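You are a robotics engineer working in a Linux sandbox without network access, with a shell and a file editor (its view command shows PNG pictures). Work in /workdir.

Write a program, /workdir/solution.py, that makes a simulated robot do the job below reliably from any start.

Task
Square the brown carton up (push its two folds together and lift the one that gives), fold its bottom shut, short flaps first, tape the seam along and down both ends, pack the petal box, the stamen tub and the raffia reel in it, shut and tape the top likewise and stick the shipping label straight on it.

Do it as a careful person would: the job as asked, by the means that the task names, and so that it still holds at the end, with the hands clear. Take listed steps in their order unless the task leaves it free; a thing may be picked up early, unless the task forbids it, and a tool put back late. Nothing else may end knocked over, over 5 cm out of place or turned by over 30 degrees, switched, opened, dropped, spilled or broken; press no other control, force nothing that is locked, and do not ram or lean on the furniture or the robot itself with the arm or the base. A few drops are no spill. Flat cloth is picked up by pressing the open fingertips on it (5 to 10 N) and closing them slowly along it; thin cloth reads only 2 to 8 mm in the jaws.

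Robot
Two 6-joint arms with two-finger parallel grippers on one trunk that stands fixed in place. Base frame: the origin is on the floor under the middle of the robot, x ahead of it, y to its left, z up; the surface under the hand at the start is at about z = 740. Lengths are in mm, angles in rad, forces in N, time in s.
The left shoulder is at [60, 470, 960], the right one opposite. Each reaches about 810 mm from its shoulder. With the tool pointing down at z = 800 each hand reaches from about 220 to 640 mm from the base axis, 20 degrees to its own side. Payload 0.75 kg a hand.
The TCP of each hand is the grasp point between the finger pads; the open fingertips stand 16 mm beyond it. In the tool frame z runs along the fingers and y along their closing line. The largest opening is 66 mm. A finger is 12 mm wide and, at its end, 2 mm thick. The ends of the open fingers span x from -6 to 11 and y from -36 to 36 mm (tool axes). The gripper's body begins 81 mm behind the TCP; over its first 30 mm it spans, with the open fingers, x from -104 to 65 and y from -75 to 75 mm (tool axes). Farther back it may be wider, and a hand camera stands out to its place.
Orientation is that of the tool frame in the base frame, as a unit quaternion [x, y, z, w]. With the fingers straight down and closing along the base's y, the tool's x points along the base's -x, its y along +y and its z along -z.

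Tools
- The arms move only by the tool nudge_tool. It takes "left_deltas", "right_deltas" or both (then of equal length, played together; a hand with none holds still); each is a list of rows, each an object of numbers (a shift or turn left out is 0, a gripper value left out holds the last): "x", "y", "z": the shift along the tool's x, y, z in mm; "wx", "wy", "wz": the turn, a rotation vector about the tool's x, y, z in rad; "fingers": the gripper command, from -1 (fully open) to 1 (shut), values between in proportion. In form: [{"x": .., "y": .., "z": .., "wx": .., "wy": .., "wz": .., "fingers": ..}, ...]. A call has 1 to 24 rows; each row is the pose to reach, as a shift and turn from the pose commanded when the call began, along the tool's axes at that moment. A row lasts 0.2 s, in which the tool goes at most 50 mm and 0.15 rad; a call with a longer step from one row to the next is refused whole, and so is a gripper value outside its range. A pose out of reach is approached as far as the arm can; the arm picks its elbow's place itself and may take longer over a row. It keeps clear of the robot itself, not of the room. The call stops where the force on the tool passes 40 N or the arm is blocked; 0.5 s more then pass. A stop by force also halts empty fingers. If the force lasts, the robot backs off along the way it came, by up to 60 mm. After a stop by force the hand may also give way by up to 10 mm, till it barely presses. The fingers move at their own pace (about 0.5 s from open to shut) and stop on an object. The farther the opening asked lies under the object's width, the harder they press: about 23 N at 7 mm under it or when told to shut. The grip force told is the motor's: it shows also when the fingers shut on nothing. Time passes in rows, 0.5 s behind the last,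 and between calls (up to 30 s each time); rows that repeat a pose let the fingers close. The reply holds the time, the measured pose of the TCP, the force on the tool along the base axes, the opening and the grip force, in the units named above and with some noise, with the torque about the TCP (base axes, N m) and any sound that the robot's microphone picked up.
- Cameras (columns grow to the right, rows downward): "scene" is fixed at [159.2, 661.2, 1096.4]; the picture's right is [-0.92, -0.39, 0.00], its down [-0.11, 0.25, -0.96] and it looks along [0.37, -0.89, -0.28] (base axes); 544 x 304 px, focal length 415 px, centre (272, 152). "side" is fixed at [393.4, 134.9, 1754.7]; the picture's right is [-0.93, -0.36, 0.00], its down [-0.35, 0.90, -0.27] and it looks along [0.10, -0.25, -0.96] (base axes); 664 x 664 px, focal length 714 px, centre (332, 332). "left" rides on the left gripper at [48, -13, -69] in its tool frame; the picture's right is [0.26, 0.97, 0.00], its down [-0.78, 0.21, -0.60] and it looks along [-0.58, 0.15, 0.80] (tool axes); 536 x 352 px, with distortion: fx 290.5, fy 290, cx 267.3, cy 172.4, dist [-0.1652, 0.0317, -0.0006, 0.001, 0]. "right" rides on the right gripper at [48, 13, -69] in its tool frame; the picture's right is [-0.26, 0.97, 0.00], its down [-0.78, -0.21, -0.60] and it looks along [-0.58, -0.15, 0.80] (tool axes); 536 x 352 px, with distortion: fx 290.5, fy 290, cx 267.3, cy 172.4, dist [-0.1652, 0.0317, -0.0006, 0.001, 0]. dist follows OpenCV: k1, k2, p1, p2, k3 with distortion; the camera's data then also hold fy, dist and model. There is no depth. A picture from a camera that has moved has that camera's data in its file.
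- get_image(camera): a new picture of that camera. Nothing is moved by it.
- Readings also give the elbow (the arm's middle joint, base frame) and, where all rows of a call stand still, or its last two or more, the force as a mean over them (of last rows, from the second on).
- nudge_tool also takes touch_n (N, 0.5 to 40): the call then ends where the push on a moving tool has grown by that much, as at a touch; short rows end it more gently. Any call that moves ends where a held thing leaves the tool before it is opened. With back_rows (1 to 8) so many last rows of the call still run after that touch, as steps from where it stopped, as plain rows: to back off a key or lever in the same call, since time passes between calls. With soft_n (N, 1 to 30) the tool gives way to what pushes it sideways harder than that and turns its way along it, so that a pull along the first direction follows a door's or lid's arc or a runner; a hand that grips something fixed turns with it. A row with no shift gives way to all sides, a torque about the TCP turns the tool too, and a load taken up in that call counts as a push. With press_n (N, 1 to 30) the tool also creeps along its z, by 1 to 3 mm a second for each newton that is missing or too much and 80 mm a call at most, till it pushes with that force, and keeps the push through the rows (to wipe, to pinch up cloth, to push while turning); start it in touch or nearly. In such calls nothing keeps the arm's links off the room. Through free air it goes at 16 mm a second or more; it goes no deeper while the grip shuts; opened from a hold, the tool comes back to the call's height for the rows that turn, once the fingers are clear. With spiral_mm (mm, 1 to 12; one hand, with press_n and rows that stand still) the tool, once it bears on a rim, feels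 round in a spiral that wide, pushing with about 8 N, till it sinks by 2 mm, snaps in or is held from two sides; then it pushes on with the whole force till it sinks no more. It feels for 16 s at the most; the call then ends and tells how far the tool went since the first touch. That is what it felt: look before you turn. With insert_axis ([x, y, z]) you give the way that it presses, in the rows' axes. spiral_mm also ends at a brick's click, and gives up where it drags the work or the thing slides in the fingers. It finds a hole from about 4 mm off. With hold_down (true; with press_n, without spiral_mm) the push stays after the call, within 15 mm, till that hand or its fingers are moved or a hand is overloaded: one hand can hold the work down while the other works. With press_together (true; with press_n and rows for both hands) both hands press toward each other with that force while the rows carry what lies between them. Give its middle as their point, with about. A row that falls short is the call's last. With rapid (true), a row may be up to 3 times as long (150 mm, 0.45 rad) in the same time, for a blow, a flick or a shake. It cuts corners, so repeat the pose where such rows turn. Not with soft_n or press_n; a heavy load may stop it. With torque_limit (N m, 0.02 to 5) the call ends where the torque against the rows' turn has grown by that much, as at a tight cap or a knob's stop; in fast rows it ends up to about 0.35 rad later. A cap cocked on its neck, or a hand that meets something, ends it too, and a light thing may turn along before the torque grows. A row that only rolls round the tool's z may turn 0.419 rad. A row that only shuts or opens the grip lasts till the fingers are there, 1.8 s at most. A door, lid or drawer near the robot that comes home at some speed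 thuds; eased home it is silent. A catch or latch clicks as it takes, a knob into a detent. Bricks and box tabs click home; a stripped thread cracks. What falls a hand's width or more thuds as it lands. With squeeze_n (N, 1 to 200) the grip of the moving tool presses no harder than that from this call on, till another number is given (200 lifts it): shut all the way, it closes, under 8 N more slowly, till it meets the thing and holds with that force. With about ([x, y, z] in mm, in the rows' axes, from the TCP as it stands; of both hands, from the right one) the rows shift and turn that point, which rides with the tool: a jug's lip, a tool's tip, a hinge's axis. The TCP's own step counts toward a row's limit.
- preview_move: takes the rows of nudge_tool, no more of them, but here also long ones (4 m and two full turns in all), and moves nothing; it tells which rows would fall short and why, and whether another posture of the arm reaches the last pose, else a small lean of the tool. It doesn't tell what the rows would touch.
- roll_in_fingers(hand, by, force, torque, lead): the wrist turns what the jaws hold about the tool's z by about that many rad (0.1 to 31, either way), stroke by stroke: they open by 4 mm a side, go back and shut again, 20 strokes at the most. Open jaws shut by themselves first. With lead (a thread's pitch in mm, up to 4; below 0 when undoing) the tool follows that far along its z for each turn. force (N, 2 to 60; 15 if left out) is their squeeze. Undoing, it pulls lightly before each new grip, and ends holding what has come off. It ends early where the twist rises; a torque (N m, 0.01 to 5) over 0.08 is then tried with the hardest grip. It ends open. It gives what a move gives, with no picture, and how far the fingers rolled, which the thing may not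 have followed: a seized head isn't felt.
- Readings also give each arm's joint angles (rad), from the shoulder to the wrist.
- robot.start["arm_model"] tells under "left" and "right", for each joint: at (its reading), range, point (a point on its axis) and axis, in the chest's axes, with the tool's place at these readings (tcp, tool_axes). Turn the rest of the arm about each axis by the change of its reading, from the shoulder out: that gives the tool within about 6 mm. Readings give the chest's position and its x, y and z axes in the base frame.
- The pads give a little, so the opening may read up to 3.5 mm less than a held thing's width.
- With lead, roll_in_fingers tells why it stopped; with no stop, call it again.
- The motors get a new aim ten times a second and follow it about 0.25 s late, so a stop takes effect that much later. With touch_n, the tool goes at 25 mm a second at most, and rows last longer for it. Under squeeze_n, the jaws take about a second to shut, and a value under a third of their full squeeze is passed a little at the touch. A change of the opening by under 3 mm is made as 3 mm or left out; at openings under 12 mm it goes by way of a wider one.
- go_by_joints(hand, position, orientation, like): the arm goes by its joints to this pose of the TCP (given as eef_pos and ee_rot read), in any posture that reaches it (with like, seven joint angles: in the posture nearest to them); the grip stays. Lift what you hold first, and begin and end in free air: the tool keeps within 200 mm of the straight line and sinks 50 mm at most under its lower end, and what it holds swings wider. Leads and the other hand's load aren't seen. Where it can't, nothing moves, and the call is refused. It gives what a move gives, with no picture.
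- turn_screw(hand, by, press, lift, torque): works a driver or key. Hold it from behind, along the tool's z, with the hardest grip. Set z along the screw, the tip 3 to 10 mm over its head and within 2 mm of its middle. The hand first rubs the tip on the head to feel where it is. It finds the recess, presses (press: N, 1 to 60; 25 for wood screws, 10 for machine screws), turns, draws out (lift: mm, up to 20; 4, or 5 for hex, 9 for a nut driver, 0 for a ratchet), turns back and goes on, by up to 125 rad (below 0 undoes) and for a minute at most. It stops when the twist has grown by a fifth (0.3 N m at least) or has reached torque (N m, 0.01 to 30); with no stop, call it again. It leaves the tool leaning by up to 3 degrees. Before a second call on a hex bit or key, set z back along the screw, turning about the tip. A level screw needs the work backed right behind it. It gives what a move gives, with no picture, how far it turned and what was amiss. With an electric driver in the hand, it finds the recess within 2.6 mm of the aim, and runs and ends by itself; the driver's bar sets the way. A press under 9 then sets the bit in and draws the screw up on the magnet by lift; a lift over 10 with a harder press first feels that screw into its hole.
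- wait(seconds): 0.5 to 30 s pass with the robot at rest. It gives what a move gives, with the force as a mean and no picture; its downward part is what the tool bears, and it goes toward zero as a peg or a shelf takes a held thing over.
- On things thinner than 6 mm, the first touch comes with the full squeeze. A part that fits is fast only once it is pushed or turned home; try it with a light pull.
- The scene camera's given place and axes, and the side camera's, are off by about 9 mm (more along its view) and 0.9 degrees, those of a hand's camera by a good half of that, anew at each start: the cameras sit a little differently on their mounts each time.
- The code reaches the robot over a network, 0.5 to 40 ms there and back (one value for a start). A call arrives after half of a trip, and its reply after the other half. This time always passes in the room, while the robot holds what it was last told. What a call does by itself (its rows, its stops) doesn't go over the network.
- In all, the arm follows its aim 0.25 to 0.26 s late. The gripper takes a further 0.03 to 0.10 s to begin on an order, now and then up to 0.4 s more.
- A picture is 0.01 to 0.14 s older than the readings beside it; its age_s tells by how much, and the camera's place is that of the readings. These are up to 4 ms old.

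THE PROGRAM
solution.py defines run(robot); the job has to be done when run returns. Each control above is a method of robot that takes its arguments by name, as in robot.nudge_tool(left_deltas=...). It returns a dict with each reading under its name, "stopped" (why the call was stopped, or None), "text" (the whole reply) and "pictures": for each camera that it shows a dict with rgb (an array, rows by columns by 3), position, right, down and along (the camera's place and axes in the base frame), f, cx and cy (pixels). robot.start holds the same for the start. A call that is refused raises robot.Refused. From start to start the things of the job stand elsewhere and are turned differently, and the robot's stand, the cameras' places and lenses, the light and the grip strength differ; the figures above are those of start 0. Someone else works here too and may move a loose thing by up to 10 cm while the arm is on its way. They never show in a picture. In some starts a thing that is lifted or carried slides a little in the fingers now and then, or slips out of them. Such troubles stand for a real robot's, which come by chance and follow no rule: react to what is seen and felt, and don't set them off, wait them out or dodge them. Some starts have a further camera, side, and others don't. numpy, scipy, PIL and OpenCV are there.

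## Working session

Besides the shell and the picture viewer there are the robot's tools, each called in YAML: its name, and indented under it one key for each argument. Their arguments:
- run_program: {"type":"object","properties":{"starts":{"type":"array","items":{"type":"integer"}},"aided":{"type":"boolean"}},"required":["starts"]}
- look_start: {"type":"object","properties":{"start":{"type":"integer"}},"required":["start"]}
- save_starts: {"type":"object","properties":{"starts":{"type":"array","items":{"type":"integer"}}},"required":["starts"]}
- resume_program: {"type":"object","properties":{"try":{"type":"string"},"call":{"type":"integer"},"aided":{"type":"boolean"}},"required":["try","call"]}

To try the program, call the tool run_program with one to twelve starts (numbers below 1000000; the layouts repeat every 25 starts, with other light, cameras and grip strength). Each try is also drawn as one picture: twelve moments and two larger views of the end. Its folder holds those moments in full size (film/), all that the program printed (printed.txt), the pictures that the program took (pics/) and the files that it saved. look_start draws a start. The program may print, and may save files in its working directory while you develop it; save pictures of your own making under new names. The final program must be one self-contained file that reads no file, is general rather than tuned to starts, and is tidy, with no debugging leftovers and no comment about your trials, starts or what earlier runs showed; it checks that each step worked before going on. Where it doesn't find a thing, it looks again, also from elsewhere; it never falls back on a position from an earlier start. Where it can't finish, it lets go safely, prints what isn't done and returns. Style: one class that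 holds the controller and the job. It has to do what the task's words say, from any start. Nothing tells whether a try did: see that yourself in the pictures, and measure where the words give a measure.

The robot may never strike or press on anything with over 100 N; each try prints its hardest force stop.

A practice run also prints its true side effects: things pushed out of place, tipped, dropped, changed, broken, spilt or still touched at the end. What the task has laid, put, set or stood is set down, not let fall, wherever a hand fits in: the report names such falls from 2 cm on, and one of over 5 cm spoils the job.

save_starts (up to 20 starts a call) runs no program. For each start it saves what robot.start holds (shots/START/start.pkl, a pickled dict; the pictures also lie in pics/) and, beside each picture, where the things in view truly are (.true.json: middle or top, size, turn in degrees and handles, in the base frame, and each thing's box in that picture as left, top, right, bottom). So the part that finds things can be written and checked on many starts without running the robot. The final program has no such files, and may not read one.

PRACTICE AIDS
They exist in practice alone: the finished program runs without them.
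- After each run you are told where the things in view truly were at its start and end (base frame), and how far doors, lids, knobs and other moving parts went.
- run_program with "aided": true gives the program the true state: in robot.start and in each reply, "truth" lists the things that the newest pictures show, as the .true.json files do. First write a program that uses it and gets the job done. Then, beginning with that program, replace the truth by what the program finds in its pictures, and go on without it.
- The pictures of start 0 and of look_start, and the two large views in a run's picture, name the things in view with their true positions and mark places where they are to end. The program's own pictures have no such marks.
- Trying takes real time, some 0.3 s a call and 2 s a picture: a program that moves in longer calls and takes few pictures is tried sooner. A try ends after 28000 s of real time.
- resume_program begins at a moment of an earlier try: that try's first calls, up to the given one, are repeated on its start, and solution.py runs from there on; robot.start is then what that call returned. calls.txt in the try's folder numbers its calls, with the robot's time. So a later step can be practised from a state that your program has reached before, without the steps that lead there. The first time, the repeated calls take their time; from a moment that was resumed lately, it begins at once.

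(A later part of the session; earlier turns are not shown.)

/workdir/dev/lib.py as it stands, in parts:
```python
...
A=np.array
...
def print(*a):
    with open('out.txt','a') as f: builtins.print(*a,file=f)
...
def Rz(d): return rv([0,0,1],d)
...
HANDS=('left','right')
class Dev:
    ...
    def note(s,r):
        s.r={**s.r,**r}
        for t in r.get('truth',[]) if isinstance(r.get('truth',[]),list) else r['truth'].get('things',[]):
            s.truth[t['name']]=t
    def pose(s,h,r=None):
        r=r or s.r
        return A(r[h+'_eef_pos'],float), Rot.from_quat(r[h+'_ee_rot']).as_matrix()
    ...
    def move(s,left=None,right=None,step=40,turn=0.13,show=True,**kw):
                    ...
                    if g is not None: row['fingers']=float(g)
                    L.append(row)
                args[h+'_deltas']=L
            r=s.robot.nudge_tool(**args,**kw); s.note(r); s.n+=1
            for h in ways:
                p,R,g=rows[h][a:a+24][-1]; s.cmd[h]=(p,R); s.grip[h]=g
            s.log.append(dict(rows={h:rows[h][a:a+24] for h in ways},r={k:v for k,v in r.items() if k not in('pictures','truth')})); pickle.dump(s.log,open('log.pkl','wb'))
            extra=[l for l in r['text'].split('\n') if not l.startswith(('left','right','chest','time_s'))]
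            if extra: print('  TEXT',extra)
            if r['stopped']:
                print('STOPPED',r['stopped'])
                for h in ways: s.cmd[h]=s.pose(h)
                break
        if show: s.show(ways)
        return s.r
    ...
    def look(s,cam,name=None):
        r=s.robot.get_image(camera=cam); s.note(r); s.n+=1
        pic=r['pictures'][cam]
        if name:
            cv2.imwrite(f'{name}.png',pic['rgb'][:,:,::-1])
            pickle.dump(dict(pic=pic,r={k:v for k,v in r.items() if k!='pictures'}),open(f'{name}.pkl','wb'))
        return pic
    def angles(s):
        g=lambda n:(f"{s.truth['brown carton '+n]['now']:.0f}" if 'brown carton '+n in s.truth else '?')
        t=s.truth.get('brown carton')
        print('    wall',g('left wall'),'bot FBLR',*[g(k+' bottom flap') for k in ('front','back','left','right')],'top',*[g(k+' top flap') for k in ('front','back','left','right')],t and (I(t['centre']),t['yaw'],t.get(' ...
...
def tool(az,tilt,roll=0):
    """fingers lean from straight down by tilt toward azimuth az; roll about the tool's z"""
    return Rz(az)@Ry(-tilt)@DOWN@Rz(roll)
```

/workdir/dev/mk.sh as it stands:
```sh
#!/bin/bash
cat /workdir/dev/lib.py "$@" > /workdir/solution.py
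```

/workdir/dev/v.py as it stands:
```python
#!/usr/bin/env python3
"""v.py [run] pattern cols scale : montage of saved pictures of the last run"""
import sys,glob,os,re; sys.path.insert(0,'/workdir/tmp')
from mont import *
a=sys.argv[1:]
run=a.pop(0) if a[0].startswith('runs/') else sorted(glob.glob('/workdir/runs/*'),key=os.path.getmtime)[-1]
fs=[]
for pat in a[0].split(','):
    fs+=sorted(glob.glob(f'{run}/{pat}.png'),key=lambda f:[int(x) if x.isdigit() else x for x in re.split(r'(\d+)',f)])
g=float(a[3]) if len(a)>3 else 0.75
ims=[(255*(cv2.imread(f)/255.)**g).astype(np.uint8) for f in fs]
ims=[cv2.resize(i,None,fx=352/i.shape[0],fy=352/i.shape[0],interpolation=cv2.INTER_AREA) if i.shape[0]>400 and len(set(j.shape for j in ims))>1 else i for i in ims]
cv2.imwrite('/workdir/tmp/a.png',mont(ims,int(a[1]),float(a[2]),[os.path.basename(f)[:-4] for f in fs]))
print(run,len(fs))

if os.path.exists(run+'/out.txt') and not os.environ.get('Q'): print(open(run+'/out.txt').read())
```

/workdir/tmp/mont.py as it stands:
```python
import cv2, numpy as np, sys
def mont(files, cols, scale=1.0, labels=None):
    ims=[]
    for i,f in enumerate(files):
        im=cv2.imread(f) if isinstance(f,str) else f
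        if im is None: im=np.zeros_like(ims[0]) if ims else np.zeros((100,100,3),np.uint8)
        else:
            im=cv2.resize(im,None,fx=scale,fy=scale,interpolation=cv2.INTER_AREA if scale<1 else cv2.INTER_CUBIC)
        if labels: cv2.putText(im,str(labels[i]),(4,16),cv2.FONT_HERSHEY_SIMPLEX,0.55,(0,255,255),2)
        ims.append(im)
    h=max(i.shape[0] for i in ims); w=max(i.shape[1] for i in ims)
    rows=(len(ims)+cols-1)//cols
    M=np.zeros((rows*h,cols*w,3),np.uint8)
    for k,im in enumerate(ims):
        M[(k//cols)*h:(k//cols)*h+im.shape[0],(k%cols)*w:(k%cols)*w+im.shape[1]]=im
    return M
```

```bash
cd /workdir; dev/v.py 'b?' 4 0.7
```

```text
/workdir/runs/006_start9 10
[1] l p=468,107,834 e=0,4,1 F=-8,6,1
[1] r p=359,-343,840 e=4,4,7 F=2,1,2
[2] l p=470,103,759 e=3,2,7 F=-6,6,6
[2] r p=359,-339,758 e=3,4,7 F=-2,-1,2
[3] l p=473,93,759 e=10,10,6 F=-7,12,8
[3] r p=363,-309,755 e=-2,0,4 F=-8,-8,7
    wall 2 bot FBLR 0 0 0 ? top 0 0 0 ? ('439,-27,742', -106.0, 0)
[5] r p=360,-310,770 e=-6,-3,-9 F=-1,-5,-5
    wall 2 bot FBLR 0 0 0 ? top 0 0 0 ? ('437,-27,747', -106.0, 2)
[7] r p=360,-309,795 e=-7,-9,-11 F=-4,-12,-5
    wall 2 bot FBLR 0 0 0 -0 top 0 0 0 ? ('437,-27,754', -106.0, 6)
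[9] r p=367,-300,829 e=-5,-17,-13 F=-6,-23,-2
    wall 2 bot FBLR 0 0 0 -0 top 0 0 0 ? ('441,-20,764', -106.0, 11)
[11] r p=381,-276,868 e=1,-30,-12 F=-10,-36,5
    wall 2 bot FBLR 0 0 0 -0 top 0 0 0 ? ('452,-3,776', -107.0, 17)
  TEXT ['stops so far: 1, the hardest at 40 N', 'stopped in row 3 (right hand): the force on the tool passed its limit at 40 N (the readings are from after the stop); the commanded pose is now the measured one']
STOPPED stopped in row 3 (right hand): the force on the tool passed its limit at 40 N (the readings are from after the stop); the commanded pose is now the measured one
[13] r p=387,-268,877 e=0,0,0 F=3,0,0
    wall 2 bot FBLR 0 0 0 -0 top 0 0 0 ? ('459,6,778', -107.0, 17)
  TEXT ['stops so far: 1, the hardest at 40 N']
[15] r p=400,-168,907 e=-1,-5,-1 F=-6,-5,-1
    wall 2 bot FBLR 0 0 0 -0 top -0 0 0 ? ('456,-1,742', -106.0, 0)
  TEXT ['stops so far: 1, the hardest at 40 N']
[17] r p=410,-130,901 e=0,-5,-1 F=-6,-5,-1
    wall 2 bot FBLR 0 0 0 -0 top -0 0 0 ? ('456,-1,742', -106.0, 0)
  TEXT ['stops so far: 1, the hardest at 40 N']
[19] r p=382,-242,903 e=0,-1,-10 F=7,3,-2
    wall 2 bot FBLR 0 0 0 -0 top -0 0 0 ? ('456,-2,742', -106.0, 0)
    wall 2 bot FBLR 0 0 0 -0 top -0 0 0 ? ('456,-2,742', -106.0, 0)
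```

View /workdir/tmp/a.png

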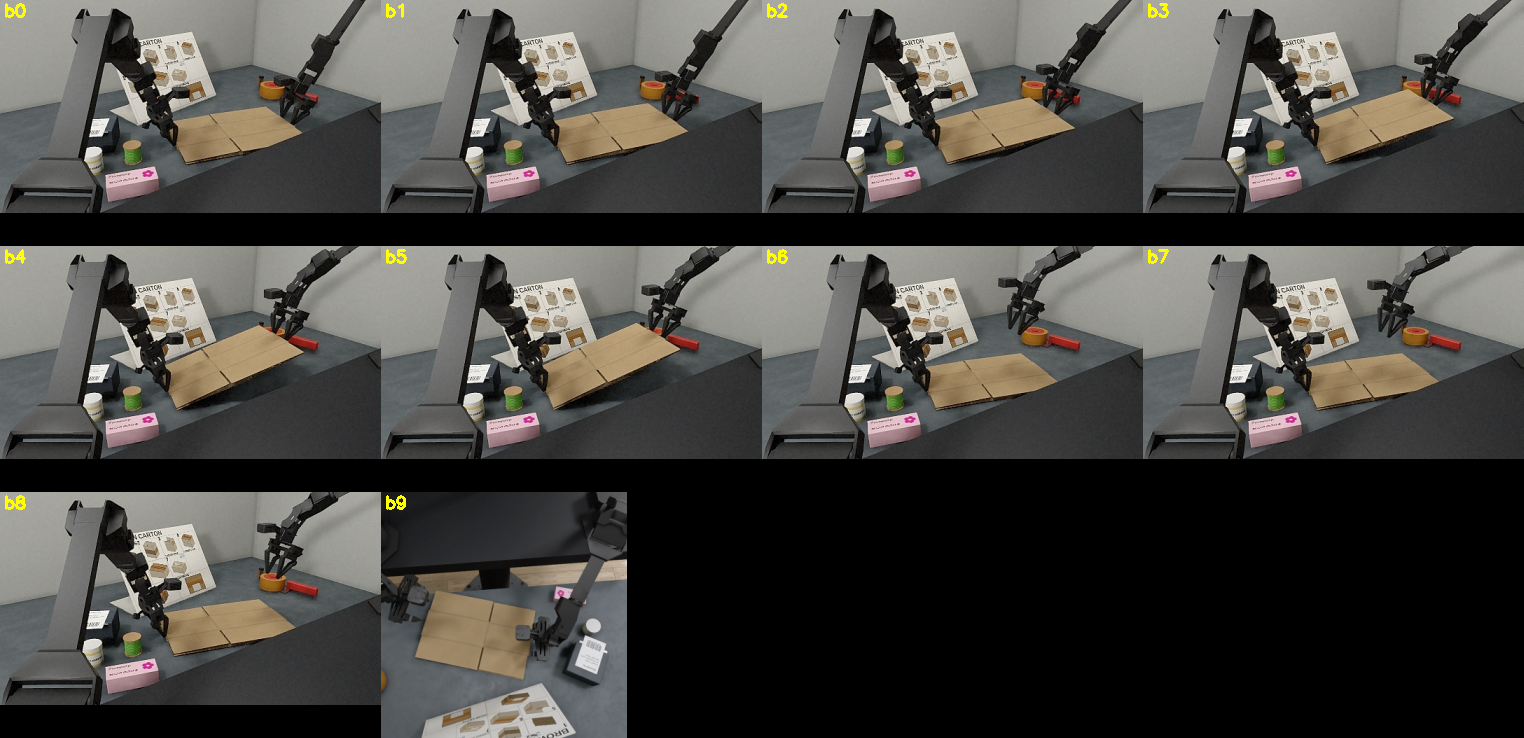

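```bash
cd /workdir; sed -i "s/if extra: print('  TEXT',extra)/extra=[l for l in extra if not l.startswith(('stops so far','stopped in'))]\n            if extra: print('  TEXT',extra)/; s/print('STOPPED',r\['stopped'\])/print('STOPPED',r['stopped'][:110])/" dev/lib.py
cat > dev/e2.py <<'E'
def run(robot):
    d=Dev(robot)
    tip=A([-6,0,16.])
    k=0
    for tl,tr,zl,zr,g in [(0,0,-1,0,-1),(15,-12,-1,-1,-1),(20,35,-1,4,1),(0,0,0,0,1),(-10,-10,0,0,-1)]:
        t=d.truth['brown carton']; c=A([*t['centre'][:2],740.]); th=t['yaw']+90; C=Rz(th)
        W=lambda x,y,z: c+C@A([x,y,z])
        RL=tool(th-90,tl); RR=tool(th+90,tr)
        L=lambda y,z:(W(-5,y,z)-RL@tip,RL,g); Rr=lambda y,z:(W(0,y,z)-RR@tip,RR,g)
        print('---',tl,tr,g)
        d.move(left=[L(132,50),L(130,15),L(128,zl)],right=[Rr(-310,50),Rr(-305,15),Rr(-300,zr-2)],step=25)
        d.move(left=L(80,zl-2),right=Rr(-258,zr-2),step=4)
        d.look('right',f'a{k}'); d.look('left',f'c{k}')
        print(d.truth['brown carton left wall']['now'])
        d.move(right=Rr(-256,zr+35),step=5)
        d.look('scene',f'b{k}'); d.angles(); k+=1
        if d.truth['brown carton left wall']['now']>5: break
        d.move(right=Rr(-258,zr),step=10,show=False)
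        d.move(left=[L(135,5),L(135,50)],right=[Rr(-310,5),Rr(-310,50)],show=False)
        d.look('scene')
E
dev/mk.sh dev/e2.py
```

```text
(no output)
```

run_program:
  starts: [9]
  aided: true

```text
start 9: the program ran to its end; ended at 30 s after 24 calls; force stops 2, the hardest at 40 N; side effects: carton right is still touched; carton back is still touched; carton left is still touched; picture: runs/007_start9/film.png
truly, at the start (base frame, mm): brown carton middle [433.0, -36.0, 742.0], turned -104.0 degrees; petal box middle [319.0, 286.0, 760.0], turned -106.0 degrees; brown carton inside top [390.0, -25.0, 828.0], turned -104.0 degrees; stamen tub middle [453.0, 343.0, 769.0], turned -90.0 degrees; raffia reel middle [442.0, 235.0, 765.0], turned -84.0 degrees; shipping label middle [560.0, 308.0, 815.0], turned -118.0 degrees; brown carton left bottom flap middle [354.0, 19.0, 749.0], turned to 0.0 degrees (shut 90.0, open 0.0); brown carton front bottom flap middle [342.0, -14.0, 742.0], turned to 0.0 degrees (shut 90.0, open 0.0); brown carton left wall middle [441.0, -2.0, 749.0], turned to 2.0 degrees (shut 90.0, open 0.0); brown carton back bottom flap middle [302.0, -179.0, 752.0], turned to 0.0 degrees (shut 90.0, open 0.0); brown carton back wall middle [393.0, -201.0, 752.0], turned to 178.0 degrees (shut 90.0, open 0.0); brown carton left top flap middle [529.0, -23.0, 749.0], turned to 0.0 degrees (shut 90.0, open 0.0); brown carton front top flap middle [524.0, -58.0, 742.0], turned to 0.0 degrees (shut 90.0, open 0.0); brown carton back top flap middle [484.0, -223.0, 752.0], turned to 0.0 degrees (shut 90.0, open 0.0); label feeder middle [583.0, 296.0, 777.0], turned -118.0 degrees; carton leaflet middle [776.0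, -47.0, 873.0], turned -77.0 degrees
truly, at the end (base frame, mm): brown carton middle [465.0, -8.0, 742.0], turned -102.0 degrees; petal box middle [319.0, 286.0, 760.0], turned -106.0 degrees; brown carton inside top [421.0, 1.0, 829.0], turned -102.0 degrees; stamen tub middle [453.0, 343.0, 769.0], turned -90.0 degrees; raffia reel middle [442.0, 235.0, 765.0], turned -84.0 degrees; shipping label middle [560.0, 308.0, 815.0], turned -118.0 degrees; brown carton left wall middle [472.0, 27.0, 758.0], turned to 8.5 degrees (shut 90.0, open 0.0); brown carton right wall middle [421.0, -208.0, 754.0], turned to 8.5 degrees (shut 90.0, open 0.0); brown carton left top flap middle [560.0, 8.0, 758.0], turned to 0.0 degrees (shut 90.0, open 0.0); brown carton left bottom flap middle [384.0, 46.0, 758.0], turned to 0.0 degrees (shut 90.0, open 0.0); brown carton back wall middle [429.0, -173.0, 771.0], turned to 171.5 degrees (shut 90.0, open 0.0); brown carton right top flap middle [509.0, -227.0, 754.0], turned to -0.0 degrees (shut 90.0, open 0.0); brown carton right bottom flap middle [333.0, -189.0, 754.0], turned to 0.1 degrees (shut 90.0, open 0.0); brown carton front top flap middle [556.0, -28.0, 742.0], turned to 0.1 degrees (shut 90.0, open 0.0); brown carton back top flap middle [520.0, -192.0, 771.0], turned to 0.0 degrees (shut 90.0, open 0.0); brown carton front bottom flap middle [373.0, 12.0, 742.0], turned to 0.1 degrees (shut 90.0, open 0.0)
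truly, parts that move: brown carton left bottom flap turns from 90 (shut) to 0 (open) degrees: 0 at the start, 0 to 0 on the way, 0 at the end; brown carton front bottom flap turns from 90 (shut) to 0 (open) degrees: 0 at the start, 0 to 0.1 on the way, 0.1 at the end; brown carton left wall turns from 90 (shut) to 0 (open) degrees: 2 at the start, 2 to 8.5 on the way, 8.5 at the end; brown carton back bottom flap turns from 90 (shut) to 0 (open) degrees: 0 at the start, 0 to 0 on the way, 0 at the end; brown carton back wall turns from 90 (shut) to 0 (open) degrees: 178 at the start, 171.5 to 178 on the way, 171.5 at the end; brown carton left top flap turns from 90 (shut) to 0 (open) degrees: 0 at the start, 0 to 0 on the way, 0 at the end; brown carton front top flap turns from 90 (shut) to 0 (open) degrees: 0 at the start, 0 to 0.1 on the way, 0.1 at the end; brown carton back top flap turns from 90 (shut) to 0 (open) degrees: 0 at the start, 0 to 0 on the way, 0 at the end
```

```bash
cd /workdir; dev/v.py 'c?,a?,b?' 5 0.66
```

```text
/workdir/runs/007_start9 9
--- 0 0 -1
[1] l p=462,99,758 e=2,3,3 F=-8,8,4
[1] r p=358,-330,758 e=-1,3,4 F=-4,-2,2
STOPPED stopped in row 13 (right hand): the force on the tool passed its limit at 40 N (the readings are from after th
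[2] l p=477,84,759 e=0,0,0 F=5,-6,1
[2] r p=362,-314,756 e=0,0,0 F=1,-1,3
2.0
[5] r p=361,-303,777 e=-8,-13,-14 F=-3,-9,-6
    wall 2 bot FBLR 0 0 0 0 top 0 0 0 ? ('450,-23,748', -107.0, 3)
--- 15 -12 -1
[10] l p=481,111,763 e=2,-2,10 F=2,0,3
[10] r p=369,-315,759 e=-1,-2,5 F=-5,-4,2
STOPPED stopped in row 12 (right hand): the force on the tool passed its limit at 40 N (the readings are from after th
[11] l p=486,100,758 e=0,0,0 F=3,-2,6
[11] r p=376,-307,758 e=0,0,0 F=0,3,9
2.0
[14] r p=375,-292,775 e=-6,-22,-16 F=-3,-14,-4
    wall 2 bot FBLR 0 0 0 0 top 0 0 0 -0 ('457,-10,747', -106.0, 3)
--- 20 35 1
[19] l p=484,131,759 e=-1,0,7 F=-6,4,2 w=0.0 g=18
[19] r p=378,-309,756 e=-2,1,4 F=-4,-2,4 w=0.0 g=20
[20] l p=492,111,757 e=19,26,7 F=-8,27,10 w=0.0 g=18
[20] r p=397,-287,755 e=7,-18,3 F=-10,-25,14 w=0.0 g=19
2.0
[23] r p=394,-286,776 e=3,-19,-13 F=0,-19,-5 w=0.0 g=19
    wall 8 bot FBLR 0 0 0 0 top 0 0 0 -0 ('465,-8,742', -102.0, 0)
```

View /workdir/tmp/a.png

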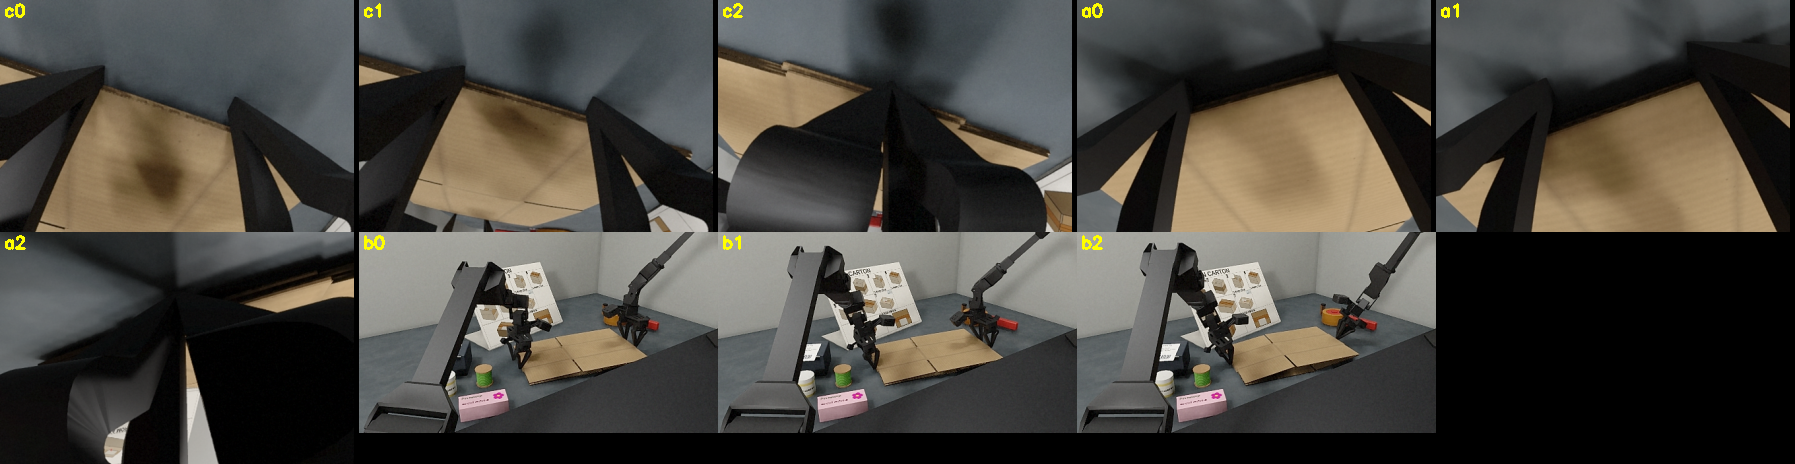

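```bash
cd /workdir; tail -2 runs/007_start9/calls.txt; cat >> dev/lib.py <<'E'

def resume(robot,run,n):
    """Dev with the commanded poses of an earlier try after its call n"""
    d=Dev.__new__(Dev); d.robot=robot; d.n=n; d.truth={}
    log=pickle.load(open(f'/workdir/runs/{run}/log.pkl','rb'))
    d.log=[]; d.cmd={}; d.grip={h:None for h in HANDS}; d.r={}
    for e in log:
        if e['r']['time_s']>robot.start.get('time_s',1e9)+0.01: break
        d.log.append(e); d.r=e['r']
        for h in HANDS:
            if h not in d.cmd: d.cmd[h]=d.pose(h)
        for h,rows in e['rows'].items():
            d.cmd[h]=d.pose(h) if e['r']['stopped'] else rows[-1][:2]; d.grip[h]=rows[-1][2]
    d.note(robot.start)
    return d
E
cat > dev/e3.py <<'E'
def run(robot):
    print(list(robot.start))
    d=resume(robot,'007_start9',23)
    d.look('scene')
    tip=A([-6,0,16.])
    t=d.truth['brown carton']; c=A([*t['centre'][:2],740.]); th=t['yaw']+90; C=Rz(th)
    W=lambda x,y,z: c+C@A([x,y,z])
    RL=d.cmd['left'][1]; RR=d.cmd['right'][1]
    print(C.T@(d.pose('left')[0]+RL@tip-c),C.T@(d.pose('right')[0]+RR@tip-c))
    L=lambda y,z:(W(0,y,z)-RL@tip,RL); Rr=lambda y,z:(W(0,y,z)-RR@tip,RR)
    for i,a in enumerate([20,35,55,75,90,105]):
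        a=np.radians(a)
        d.move(right=Rr(-112-160*np.cos(a),160*np.sin(a)+5),left=L(110,-1),step=10)
        d.look('scene',f'b{i+1}'); d.angles()
    d.move(right=Rr(-220,150),step=10)
    d.look('scene','b8'); d.angles()
    robot.wait(seconds=10)
    d.look('side','b9'); d.angles()
E
dev/mk.sh dev/e3.py
```

```text
23 30.2 s nudge_tool
24 30.2 s get_image
```

resume_program:
  try: "runs/007_start9"
  call: 23
  aided: true

```text
start 9: the program ran to its end; ended at 52 s after 17 calls; force stops 3, the hardest at 40 N; side effects: none; picture: runs/008_start9/film.png
truly, at the start (base frame, mm): brown carton middle [433.0, -36.0, 742.0], turned -104.0 degrees; petal box middle [319.0, 286.0, 760.0], turned -106.0 degrees; brown carton inside top [390.0, -25.0, 828.0], turned -104.0 degrees; stamen tub middle [453.0, 343.0, 769.0], turned -90.0 degrees; raffia reel middle [442.0, 235.0, 765.0], turned -84.0 degrees; shipping label middle [560.0, 308.0, 815.0], turned -118.0 degrees; brown carton left bottom flap middle [354.0, 19.0, 749.0], turned to 0.0 degrees (shut 90.0, open 0.0); brown carton front bottom flap middle [342.0, -14.0, 742.0], turned to 0.0 degrees (shut 90.0, open 0.0); brown carton left wall middle [441.0, -2.0, 749.0], turned to 2.0 degrees (shut 90.0, open 0.0); brown carton back bottom flap middle [302.0, -179.0, 752.0], turned to 0.0 degrees (shut 90.0, open 0.0); brown carton back wall middle [393.0, -201.0, 752.0], turned to 178.0 degrees (shut 90.0, open 0.0); brown carton left top flap middle [529.0, -23.0, 749.0], turned to 0.0 degrees (shut 90.0, open 0.0); brown carton front top flap middle [524.0, -58.0, 742.0], turned to 0.0 degrees (shut 90.0, open 0.0); brown carton back top flap middle [484.0, -223.0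, 752.0], turned to 0.0 degrees (shut 90.0, open 0.0); label feeder middle [583.0, 296.0, 777.0], turned -118.0 degrees; carton leaflet middle [776.0, -47.0, 873.0], turned -77.0 degrees
truly, at the end (base frame, mm): brown carton middle [490.0, 18.0, 742.0], turned -98.0 degrees; petal box middle [319.0, 286.0, 760.0], turned -106.0 degrees; brown carton inside top [446.0, 24.0, 828.0], turned -98.0 degrees; stamen tub middle [453.0, 343.0, 769.0], turned -90.0 degrees; raffia reel middle [442.0, 235.0, 765.0], turned -84.0 degrees; shipping label middle [560.0, 308.0, 815.0], turned -118.0 degrees; brown carton left wall middle [495.0, 57.0, 770.0], turned to 16.7 degrees (shut 90.0, open 0.0); brown carton left top flap middle [584.0, 45.0, 770.0], turned to 0.0 degrees (shut 90.0, open 0.0); brown carton left bottom flap middle [406.0, 69.0, 770.0], turned to 0.0 degrees (shut 90.0, open 0.0); brown carton front top flap middle [583.0, 5.0, 742.0], turned to 0.9 degrees (shut 90.0, open 0.0); brown carton back wall middle [468.0, -143.0, 794.0], turned to 163.3 degrees (shut 90.0, open 0.0); brown carton front bottom flap middle [397.0, 31.0, 742.0], turned to 0.4 degrees (shut 90.0, open 0.0); brown carton right bottom flap middle [373.0, -169.0, 766.0], turned to 0.0 degrees (shut 90.0, open 0.0); brown carton back bottom flap middle [375.0, -130.0, 794.0], turned to 0.0 degrees (shut 90.0, open 0.0); label feeder middle [583.0, 296.0, 777.0], turned -118.0 degrees; brown carton right top flap middle [551.0, -194.0, 766.0], turned to -0.0 degrees (shut 90.0, open 0.0)
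truly, parts that move: brown carton left bottom flap turns from 90 (shut) to 0 (open) degrees: 0 at the start, 0 to 0 on the way, 0 at the end; brown carton front bottom flap turns from 90 (shut) to 0 (open) degrees: 0 at the start, 0 to 0.4 on the way, 0.4 at the end; brown carton left wall turns from 90 (shut) to 0 (open) degrees: 2 at the start, 2 to 75 on the way, 16.7 at the end; brown carton back bottom flap turns from 90 (shut) to 0 (open) degrees: 0 at the start, 0 to 0 on the way, 0 at the end; brown carton back wall turns from 90 (shut) to 0 (open) degrees: 178 at the start, 105 to 178 on the way, 163.3 at the end; brown carton left top flap turns from 90 (shut) to 0 (open) degrees: 0 at the start, 0 to 0 on the way, 0 at the end; brown carton front top flap turns from 90 (shut) to 0 (open) degrees: 0 at the start, 0 to 1.2 on the way, 0.9 at the end; brown carton back top flap turns from 90 (shut) to 0 (open) degrees: 0 at the start, 0 to 0 on the way, 0 at the end
```

```bash
cd /workdir; dev/v.py 'b?' 4 0.7
```

```text
/workdir/runs/008_start9 8
['stopped', 'text', 'time_s', 'left_eef_pos', 'left_ee_rot', 'left_wrist_force', 'left_ft_torque', 'left_gripper_width', 'left_gripper_force', 'left_joint angles', 'left_elbow', 'right_eef_pos', 'right_ee_rot', 'right_wrist_force', 'right_ft_torque', 'right_gripper_width', 'right_gripper_force', 'right_joint angles', 'right_elbow', "right joints allow a turn about the tool's z of", 'chest position', 'chest axes', 'stops so far', 'truth', 'pictures', 'arm_model']
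[  2.  110.8   3.9] [ -11.5 -273.    25.7]
[25] l p=494,116,757 e=3,6,5 F=-8,9,2 w=0.0 g=19
[25] r p=401,-283,798 e=-6,-5,-12 F=-3,-5,-6 w=0.0 g=19
    wall 11 bot FBLR 0 0 0 0 top 0 0 0 ? ('469,-4,747', -101.0, 2)
[27] l p=496,118,757 e=5,8,5 F=-7,8,2 w=0.0 g=18
[27] r p=407,-268,834 e=-4,-9,-13 F=-2,-6,-4 w=0.0 g=18
    wall 27 bot FBLR 0 0 0 0 top 0 0 0 ? ('470,-3,745', -101.0, 1)
[29] l p=496,118,757 e=6,8,5 F=-6,10,3 w=0.0 g=18
[29] r p=419,-231,877 e=0,-10,-8 F=-2,-7,0 w=0.0 g=19
    wall 51 bot FBLR 0 0 0 0 top 0 0 0 -0 ('470,-3,742', -101.0, 0)
[31] l p=498,121,757 e=8,11,5 F=-3,13,2 w=0.0 g=18
[31] r p=432,-186,910 e=3,-14,1 F=-8,-15,0 w=0.0 g=19
    wall 68 bot FBLR 0 0 0 0 top 0 0 0 -0 ('474,-4,745', -100.0, 1)
[33] l p=510,134,759 e=19,24,7 F=-4,26,11 w=0.0 g=19
[33] r p=458,-172,911 e=20,-41,-3 F=-11,-34,1 w=0.0 g=19
    wall 75 bot FBLR 0 0 0 0 top 0 0 0 -0 ('482,-5,742', -99.0, 0)
STOPPED stopped in row 4 (right hand): the force on the tool passed its limit at 40 N (the readings are from after the
[35] l p=515,141,762 e=0,0,0 F=-2,1,0 w=0.0 g=18
[35] r p=475,-167,911 e=0,0,0 F=6,3,0
    wall 47 bot FBLR 0 0 0 0 top 1 0 0 -0 ('490,18,742', -98.0, 0)
[37] r p=415,-236,896 e=-1,1,-4 F=7,3,-1
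    wall 17 bot FBLR 0 0 0 0 top 1 0 0 -0 ('490,18,742', -98.0, 0)
    wall 17 bot FBLR 0 0 0 0 top 1 0 0 -0 ('490,18,742', -98.0, 0)
```

View /workdir/tmp/a.png

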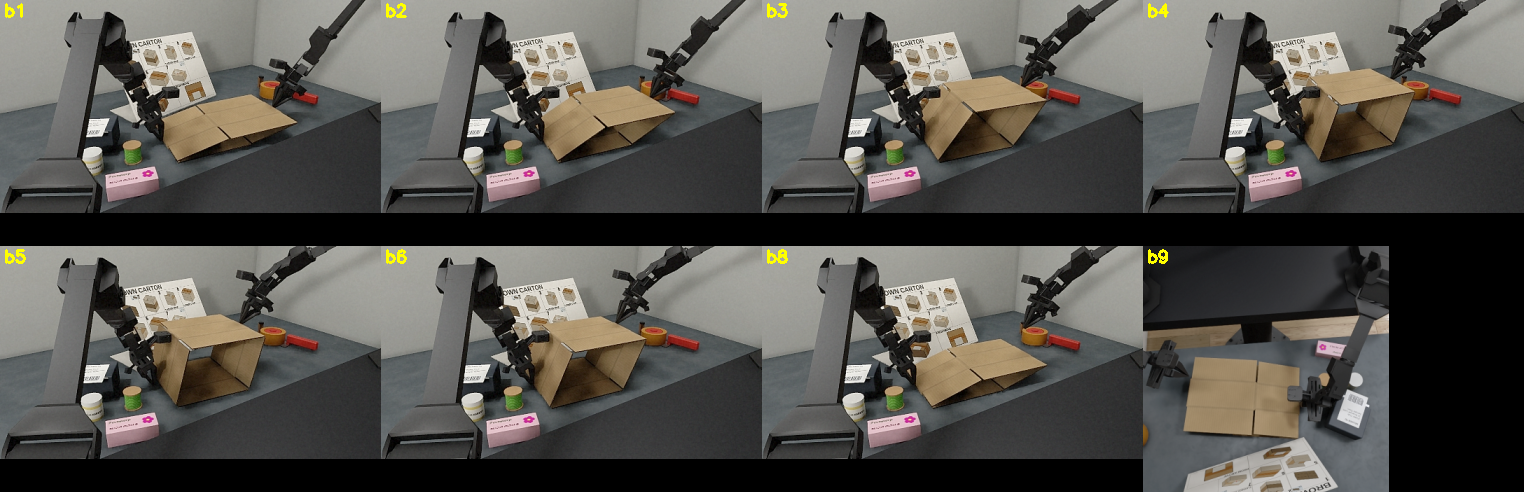

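```bash
cd /workdir; cat > dev/e3.py <<'E'
def run(robot):
    d=resume(robot,'008_start9',29)
    d.look('scene')
    tip=A([-6,0,16.])
    t=d.truth['brown carton']; c=A([*t['centre'][:2],740.]); th=t['yaw']+90; C=Rz(th)
    W=lambda x,y,z: c+C@A([x,y,z])
    RL=tool(th-90,52); RR=d.cmd['right'][1]
    L=lambda y,z:(W(0,y,z)-RL@tip,RL); Rr=lambda y,z:(W(0,y,z)-RR@tip,RR)
    arc=lambda a:Rr(-120-155*np.cos(np.radians(a))-3*np.sin(np.radians(a)),155*np.sin(np.radians(a)))
    d.move(left=L(117,5),turn=0.06)
    k=0
    for seq in ([60,70,80,90],[80],[70],[60],[70,80,90,98],[104],[90],[80],[70],[60]):
        d.move(right=[arc(a) for a in seq],step=10)
        d.look('scene',f'b{k}'); d.angles(); k+=1
E
dev/mk.sh dev/e3.py
```

```text
(no output)
```

resume_program:
  try: "runs/008_start9"
  call: 29
  aided: true

```text
start 9: the program ran to its end; ended at 52 s after 22 calls; force stops 0; side effects: carton left is still touched; parcel label feed is still touched; carton right is still touched; picture: runs/009_start9/film.png
truly, at the start (base frame, mm): brown carton middle [433.0, -36.0, 742.0], turned -104.0 degrees; petal box middle [319.0, 286.0, 760.0], turned -106.0 degrees; brown carton inside top [390.0, -25.0, 828.0], turned -104.0 degrees; stamen tub middle [453.0, 343.0, 769.0], turned -90.0 degrees; raffia reel middle [442.0, 235.0, 765.0], turned -84.0 degrees; shipping label middle [560.0, 308.0, 815.0], turned -118.0 degrees; brown carton left bottom flap middle [354.0, 19.0, 749.0], turned to 0.0 degrees (shut 90.0, open 0.0); brown carton front bottom flap middle [342.0, -14.0, 742.0], turned to 0.0 degrees (shut 90.0, open 0.0); brown carton left wall middle [441.0, -2.0, 749.0], turned to 2.0 degrees (shut 90.0, open 0.0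); brown carton back bottom flap middle [302.0, -179.0, 752.0], turned to 0.0 degrees (shut 90.0, open 0.0); brown carton back wall middle [393.0, -201.0, 752.0], turned to 178.0 degrees (shut 90.0, open 0.0); brown carton left top flap middle [529.0, -23.0, 749.0], turned to 0.0 degrees (shut 90.0, open 0.0); brown carton front top flap middle [524.0, -58.0, 742.0], turned to 0.0 degrees (shut 90.0, open 0.0); brown carton back top flap middle [484.0, -223.0, 752.0], turned to 0.0 degrees (shut 90.0, open 0.0); label feeder middle [583.0, 296.0, 777.0], turned -118.0 degrees; carton leaflet middle [776.0, -47.0, 873.0], turned -77.0 degrees
truly, at the end (base frame, mm): brown carton middle [478.0, -1.0, 748.0], turned -101.0 degrees; petal box middle [319.0, 286.0, 760.0], turned -106.0 degrees; brown carton inside top [433.0, 2.0, 835.0], turned -101.0 degrees; stamen tub middle [453.0, 343.0, 769.0], turned -90.0 degrees; raffia reel middle [442.0, 235.0, 765.0], turned -84.0 degrees; shipping label middle [560.0, 308.0, 815.0], turned -118.0 degrees; brown carton left wall middle [492.0, 73.0, 829.0], turned to 60.4 degrees (shut 90.0, open 0.0); brown carton right wall middle [446.0, -166.0, 814.0], turned to 60.4 degrees (shut 90.0, open 0.0); brown carton left top flap middle [580.0, 56.0, 829.0], turned to 0.0 degrees (shut 90.0, open 0.0); brown carton right bottom flap middle [358.0, -149.0, 814.0], turned to 0.0 degrees (shut 90.0, open 0.0); brown carton right top flap middle [535.0, -183.0, 814.0], turned to -0.0 degrees (shut 90.0, open 0.0); brown carton left bottom flap middle [403.0, 90.0, 829.0], turned to 0.0 degrees (shut 90.0, open 0.0); brown carton back wall middle [460.0, -92.0, 895.0], turned to 119.6 degrees (shut 90.0, open 0.0); brown carton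 back bottom flap middle [368.0, -74.0, 895.0], turned to 0.0 degrees (shut 90.0, open 0.0); brown carton back top flap middle [553.0, -109.0, 895.0], turned to 0.0 degrees (shut 90.0, open 0.0); brown carton front top flap middle [570.0, -19.0, 748.0], turned to 0.1 degrees (shut 90.0, open 0.0)
truly, parts that move: brown carton left bottom flap turns from 90 (shut) to 0 (open) degrees: 0 at the start, 0 to 0 on the way, 0 at the end; brown carton front bottom flap turns from 90 (shut) to 0 (open) degrees: 0 at the start, 0 to 0.1 on the way, 0.1 at the end; brown carton left wall turns from 90 (shut) to 0 (open) degrees: 2 at the start, 2 to 101 on the way, 60.4 at the end; brown carton back bottom flap turns from 90 (shut) to 0 (open) degrees: 0 at the start, 0 to 0 on the way, 0 at the end; brown carton back wall turns from 90 (shut) to 0 (open) degrees: 178 at the start, 79 to 178 on the way, 119.6 at the end; brown carton left top flap turns from 90 (shut) to 0 (open) degrees: 0 at the start, 0 to 0 on the way, 0 at the end; brown carton front top flap turns from 90 (shut) to 0 (open) degrees: 0 at the start, 0 to 0.1 on the way, 0.1 at the end; brown carton back top flap turns from 90 (shut) to 0 (open) degrees: 0 at the start, 0 to 0 on the way, 0 at the end
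```

```bash
cd /workdir; dev/v.py 'b?' 5 0.6
```

```text
/workdir/runs/009_start9 10
[31] l p=498,126,757 e=3,-1,7 F=1,0,0 w=0.0 g=19
  TEXT ['the left wrist leant on something, up to 6 N']
[32] r p=444,-142,916 e=1,-5,11 F=-7,-6,5 w=0.0 g=19
    wall 87 bot FBLR 0 0 0 0 top 0 0 0 -0 ('479,-2,748', -100.0, 3)
  TEXT ['the left wrist leant on something, up to 6 N']
[34] r p=441,-162,912 e=3,2,9 F=2,0,10 w=0.0 g=19
    wall 80 bot FBLR 0 0 0 0 top 0 0 0 -0 ('479,-2,748', -100.0, 3)
  TEXT ['the left wrist leant on something, up to 5 N']
[36] r p=436,-188,902 e=3,1,7 F=2,-2,10 w=0.0 g=18
    wall 70 bot FBLR 0 0 0 0 top 0 0 0 -0 ('479,-2,748', -100.0, 3)
  TEXT ['the left wrist leant on something, up to 8 N']
[38] r p=431,-216,887 e=3,-3,3 F=4,-3,5 w=0.0 g=18
    wall 59 bot FBLR 0 0 0 0 top 0 0 0 -0 ('479,-1,748', -100.0, 3)
  TEXT ['the left wrist leant on something, up to 10 N']
[40] r p=449,-120,916 e=1,-4,13 F=-4,-5,8 w=0.0 g=20
    wall 95 bot FBLR 0 0 0 0 top 0 0 0 -0 ('479,-2,749', -100.0, 3)
  TEXT ['the left wrist leant on something, up to 7 N']
[42] r p=452,-104,915 e=1,-3,15 F=-4,-5,9 w=0.0 g=19
    wall 101 bot FBLR 0 0 0 0 top 0 0 0 -0 ('478,-2,749', -100.0, 4)
  TEXT ['the left wrist leant on something, up to 8 N']
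[44] r p=443,-139,893 e=0,-1,-12 F=6,3,-3 w=0.0 g=19
    wall 89 bot FBLR 0 0 0 0 top 0 0 0 -0 ('478,-2,749', -100.0, 3)
  TEXT ['the left wrist leant on something, up to 8 N']
[46] r p=438,-164,891 e=0,-1,-11 F=7,4,-4 w=0.0 g=19
    wall 79 bot FBLR 0 0 0 0 top 0 0 0 -0 ('478,-2,748', -100.0, 3)
  TEXT ['the left wrist leant on something, up to 7 N']
[48] r p=431,-189,884 e=-2,1,-11 F=6,4,-3 w=0.0 g=19
    wall 69 bot FBLR 0 0 0 0 top 0 0 0 -0 ('477,-1,749', -101.0, 3)
  TEXT ['the left wrist leant on something, up to 6 N']
[50] r p=426,-211,875 e=-2,2,-9 F=8,3,-2 w=0.0 g=19
    wall 60 bot FBLR 0 0 0 0 top 0 0 0 -0 ('478,-1,748', -101.0, 3)
```

```bash
cd /workdir; cat > dev/e3.py <<'E'
def run(robot):
    d=resume(robot,'009_start9',50)
    d.look('scene')
    tip=A([-6,0,16.])
    t=d.truth['brown carton']; c=A([*t['centre'][:2],740.]); th=t['yaw']+90; C=Rz(th)
    W=lambda x,y,z: c+C@A([x,y,z])
    RR=d.cmd['right'][1]
    Rr=lambda y,z:(W(0,y,z)-RR@tip,RR)
    arc=lambda a,r=155:Rr(-120-r*np.cos(np.radians(a))-3*np.sin(np.radians(a)),r*np.sin(np.radians(a)))
    k=0
    d.move(right=[arc(50),arc(40),arc(30),arc(20)],step=10)
    d.look('scene','b0'); d.angles()
    # left hand onto the front bottom flap
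    RL=tool(th-25,48)
    L=lambda x,y,z:(W(x,y,z)-RL@A([0,0,16]),RL)
    d.move(left=[(d.cmd['left'][0]+[0,20,120],None),L(-180,90,110),L(-160,70,25)])
    d.look('scene','b1'); d.angles()
    d.move(left=[L(-122,60,15),L(-122,60,-10)],step=10)
    d.look('left','b2'); d.angles()
    for i,seq in enumerate(([30,40,50,60,70,80,90,100,110,120],[130],[140],[150],[140,130,120,110],[100],[90],[80],[70],[55])):
        d.move(right=[arc(a,155) for a in seq],step=15)
        d.look('scene',f'c{i}'); d.angles()
E
dev/mk.sh dev/e3.py
```

```text
(no output)
```

resume_program:
  try: "runs/009_start9"
  call: 50
  aided: true

```text
start 9: the program ran to its end; ended at 80 s after 27 calls; force stops 0; side effects: none; picture: runs/010_start9/film.png
truly, at the start (base frame, mm): brown carton middle [433.0, -36.0, 742.0], turned -104.0 degrees; petal box middle [319.0, 286.0, 760.0], turned -106.0 degrees; brown carton inside top [390.0, -25.0, 828.0], turned -104.0 degrees; stamen tub middle [453.0, 343.0, 769.0], turned -90.0 degrees; raffia reel middle [442.0, 235.0, 765.0], turned -84.0 degrees; shipping label middle [560.0, 308.0, 815.0], turned -118.0 degrees; brown carton left bottom flap middle [354.0, 19.0, 749.0], turned to 0.0 degrees (shut 90.0, open 0.0); brown carton front bottom flap middle [342.0, -14.0, 742.0], turned to 0.0 degrees (shut 90.0, open 0.0); brown carton left wall middle [441.0, -2.0, 749.0], turned to 2.0 degrees (shut 90.0, open 0.0); brown carton back bottom flap middle [302.0, -179.0, 752.0], turned to 0.0 degrees (shut 90.0, open 0.0); brown carton back wall middle [393.0, -201.0, 752.0], turned to 178.0 degrees (shut 90.0, open 0.0); brown carton left top flap middle [529.0, -23.0, 749.0], turned to 0.0 degrees (shut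 90.0, open 0.0); brown carton front top flap middle [524.0, -58.0, 742.0], turned to 0.0 degrees (shut 90.0, open 0.0); brown carton back top flap middle [484.0, -223.0, 752.0], turned to 0.0 degrees (shut 90.0, open 0.0); label feeder middle [583.0, 296.0, 777.0], turned -118.0 degrees; carton leaflet middle [776.0, -47.0, 873.0], turned -77.0 degrees
truly, at the end (base frame, mm): brown carton middle [518.0, 50.0, 742.0], turned -91.0 degrees; petal box middle [319.0, 286.0, 760.0], turned -106.0 degrees; brown carton inside top [473.0, 50.0, 828.0], turned -91.0 degrees; stamen tub middle [453.0, 343.0, 769.0], turned -90.0 degrees; raffia reel middle [442.0, 235.0, 765.0], turned -84.0 degrees; shipping label middle [560.0, 308.0, 815.0], turned -118.0 degrees; brown carton left bottom flap middle [428.0, 100.0, 791.0], turned to 1.4 degrees (shut 90.0, open 0.0); brown carton left wall middle [518.0, 100.0, 792.0], turned to 33.0 degrees (shut 90.0, open 0.0); brown carton right bottom flap middle [426.0, -141.0, 789.0], turned to 1.3 degrees (shut 90.0, open 0.0); brown carton front bottom flap middle [424.0, 51.0, 742.0], turned to 0.3 degrees (shut 90.0, open 0.0); brown carton back bottom flap middle [422.0, -92.0, 838.0], turned to 0.0 degrees (shut 90.0, open 0.0); brown carton right wall middle [516.0, -143.0, 788.0], turned to 33.0 degrees (shut 90.0, open 0.0); brown carton back wall middle [516.0, -93.0, 838.0], turned to 147.0 degrees (shut 90.0, open 0.0); brown carton right top flap middle [606.0, -143.0, 788.0], turned to -0.0 degrees (shut 90.0, open 0.0); brown carton left top flap middle [608.0, 98.0, 791.0], turned to 1.3 degrees (shut 90.0, open 0.0); brown carton back top flap middle [610.0, -94.0, 838.0], turned to 0.0 degrees (shut 90.0,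 open 0.0)
truly, parts that move: brown carton left bottom flap turns from 90 (shut) to 0 (open) degrees: 0 at the start, 0 to 5.7 on the way, 1.4 at the end; brown carton front bottom flap turns from 90 (shut) to 0 (open) degrees: 0 at the start, -0.2 to 0.3 on the way, 0.3 at the end; brown carton left wall turns from 90 (shut) to 0 (open) degrees: 2 at the start, 2 to 101 on the way, 33 at the end; brown carton back bottom flap turns from 90 (shut) to 0 (open) degrees: 0 at the start, 0 to 0 on the way, 0 at the end; brown carton back wall turns from 90 (shut) to 0 (open) degrees: 178 at the start, 79 to 178 on the way, 147 at the end; brown carton left top flap turns from 90 (shut) to 0 (open) degrees: 0 at the start, 0 to 4.4 on the way, 1.3 at the end; brown carton front top flap turns from 90 (shut) to 0 (open) degrees: 0 at the start, 0 to 0.4 on the way, 0.4 at the end; brown carton back top flap turns from 90 (shut) to 0 (open) degrees: 0 at the start, 0 to 0 on the way, 0 at the end
```

```bash
cd /workdir; dev/v.py 'b?,c?' 5 0.6
```

```text
/workdir/runs/010_start9 13
  TEXT ['the left wrist leant on something, up to 6 N']
[52] r p=426,-274,811 e=2,3,8 F=1,0,2 w=0.0 g=19
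    wall 33 bot FBLR 0 0 0 0 top 0 0 0 -0 ('477,-4,742', -99.0, 0)
  TEXT ['the left wrist leant on something, up to 6 N']
[54] l p=349,133,861 e=25,28,85 F=5,-5,-3 w=0.0 g=18
    wall 33 bot FBLR 0 0 0 0 top 0 0 0 -0 ('477,-4,742', -99.0, 0)
[56] l p=377,106,835 e=17,18,94 F=-4,3,3 w=0.0 g=18
    wall 33 bot FBLR 0 0 0 0 top 0 0 0 -0 ('477,-4,742', -99.0, 0)
STOPPED stopped in row 19 (right hand): the arm was blocked (hand on something outside); the commanded pose is now the
[58] r p=508,-163,889 e=0,0,0 F=9,3,-3 w=0.0 g=19
    wall 54 bot FBLR -0 0 4 0 top 0 0 0 -0 ('509,52,749', -87.0, 3)
STOPPED stopped in row 9 (right hand): the arm was blocked (hand on something outside); the commanded pose is now the 
[60] r p=535,-144,885 e=0,0,0 F=7,2,-1 w=0.0 g=19
    wall 58 bot FBLR -0 0 4 0 top 0 0 0 -0 ('520,63,745', -82.0, 1)
STOPPED stopped in row 9 (right hand): the arm was blocked (hand on something outside); the commanded pose is now the 
[62] r p=555,-130,881 e=0,0,0 F=7,3,0 w=0.0 g=18
    wall 60 bot FBLR -0 0 4 0 top 0 0 0 -0 ('526,72,742', -78.0, 0)
STOPPED stopped in row 9 (right hand): the arm was blocked (hand on something outside); the commanded pose is now the 
[64] r p=568,-117,882 e=0,0,0 F=5,1,-1 w=0.0 g=19
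    wall 64 bot FBLR 0 0 4 0 top 0 0 4 -0 ('531,74,742', -76.0, 0)
STOPPED stopped in row 9 (right hand): the arm was blocked (hand on something outside); the commanded pose is now the 
[66] r p=568,-117,882 e=0,0,0 F=-3,-2,0 w=0.0 g=19
    wall 64 bot FBLR 0 0 4 0 top 0 0 4 -0 ('531,73,742', -76.0, 0)
[68] r p=462,-114,890 e=5,-5,-12 F=8,3,-2 w=0.0 g=19
    wall 71 bot FBLR 0 0 6 2 top 0 0 1 -0 ('527,33,764', -83.0, 11)
[70] r p=451,-134,895 e=0,1,-10 F=5,4,-3 w=0.0 g=19
    wall 64 bot FBLR 0 0 2 2 top 0 0 1 -0 ('520,36,760', -87.0, 8)
[72] r p=446,-160,894 e=1,2,-8 F=8,4,-2 w=0.0 g=19
    wall 58 bot FBLR 0 0 2 1 top 0 0 1 -0 ('518,49,742', -90.0, 0)
[74] r p=440,-184,887 e=-1,3,-8 F=9,4,-1 w=0.0 g=19
    wall 33 bot FBLR 0 0 1 1 top 0 0 1 -0 ('518,50,742', -91.0, 0)
[76] r p=433,-219,870 e=-1,3,-7 F=8,2,-2 w=0.0 g=19
    wall 33 bot FBLR 0 0 1 1 top 0 0 1 -0 ('518,50,742', -91.0, 0)
```

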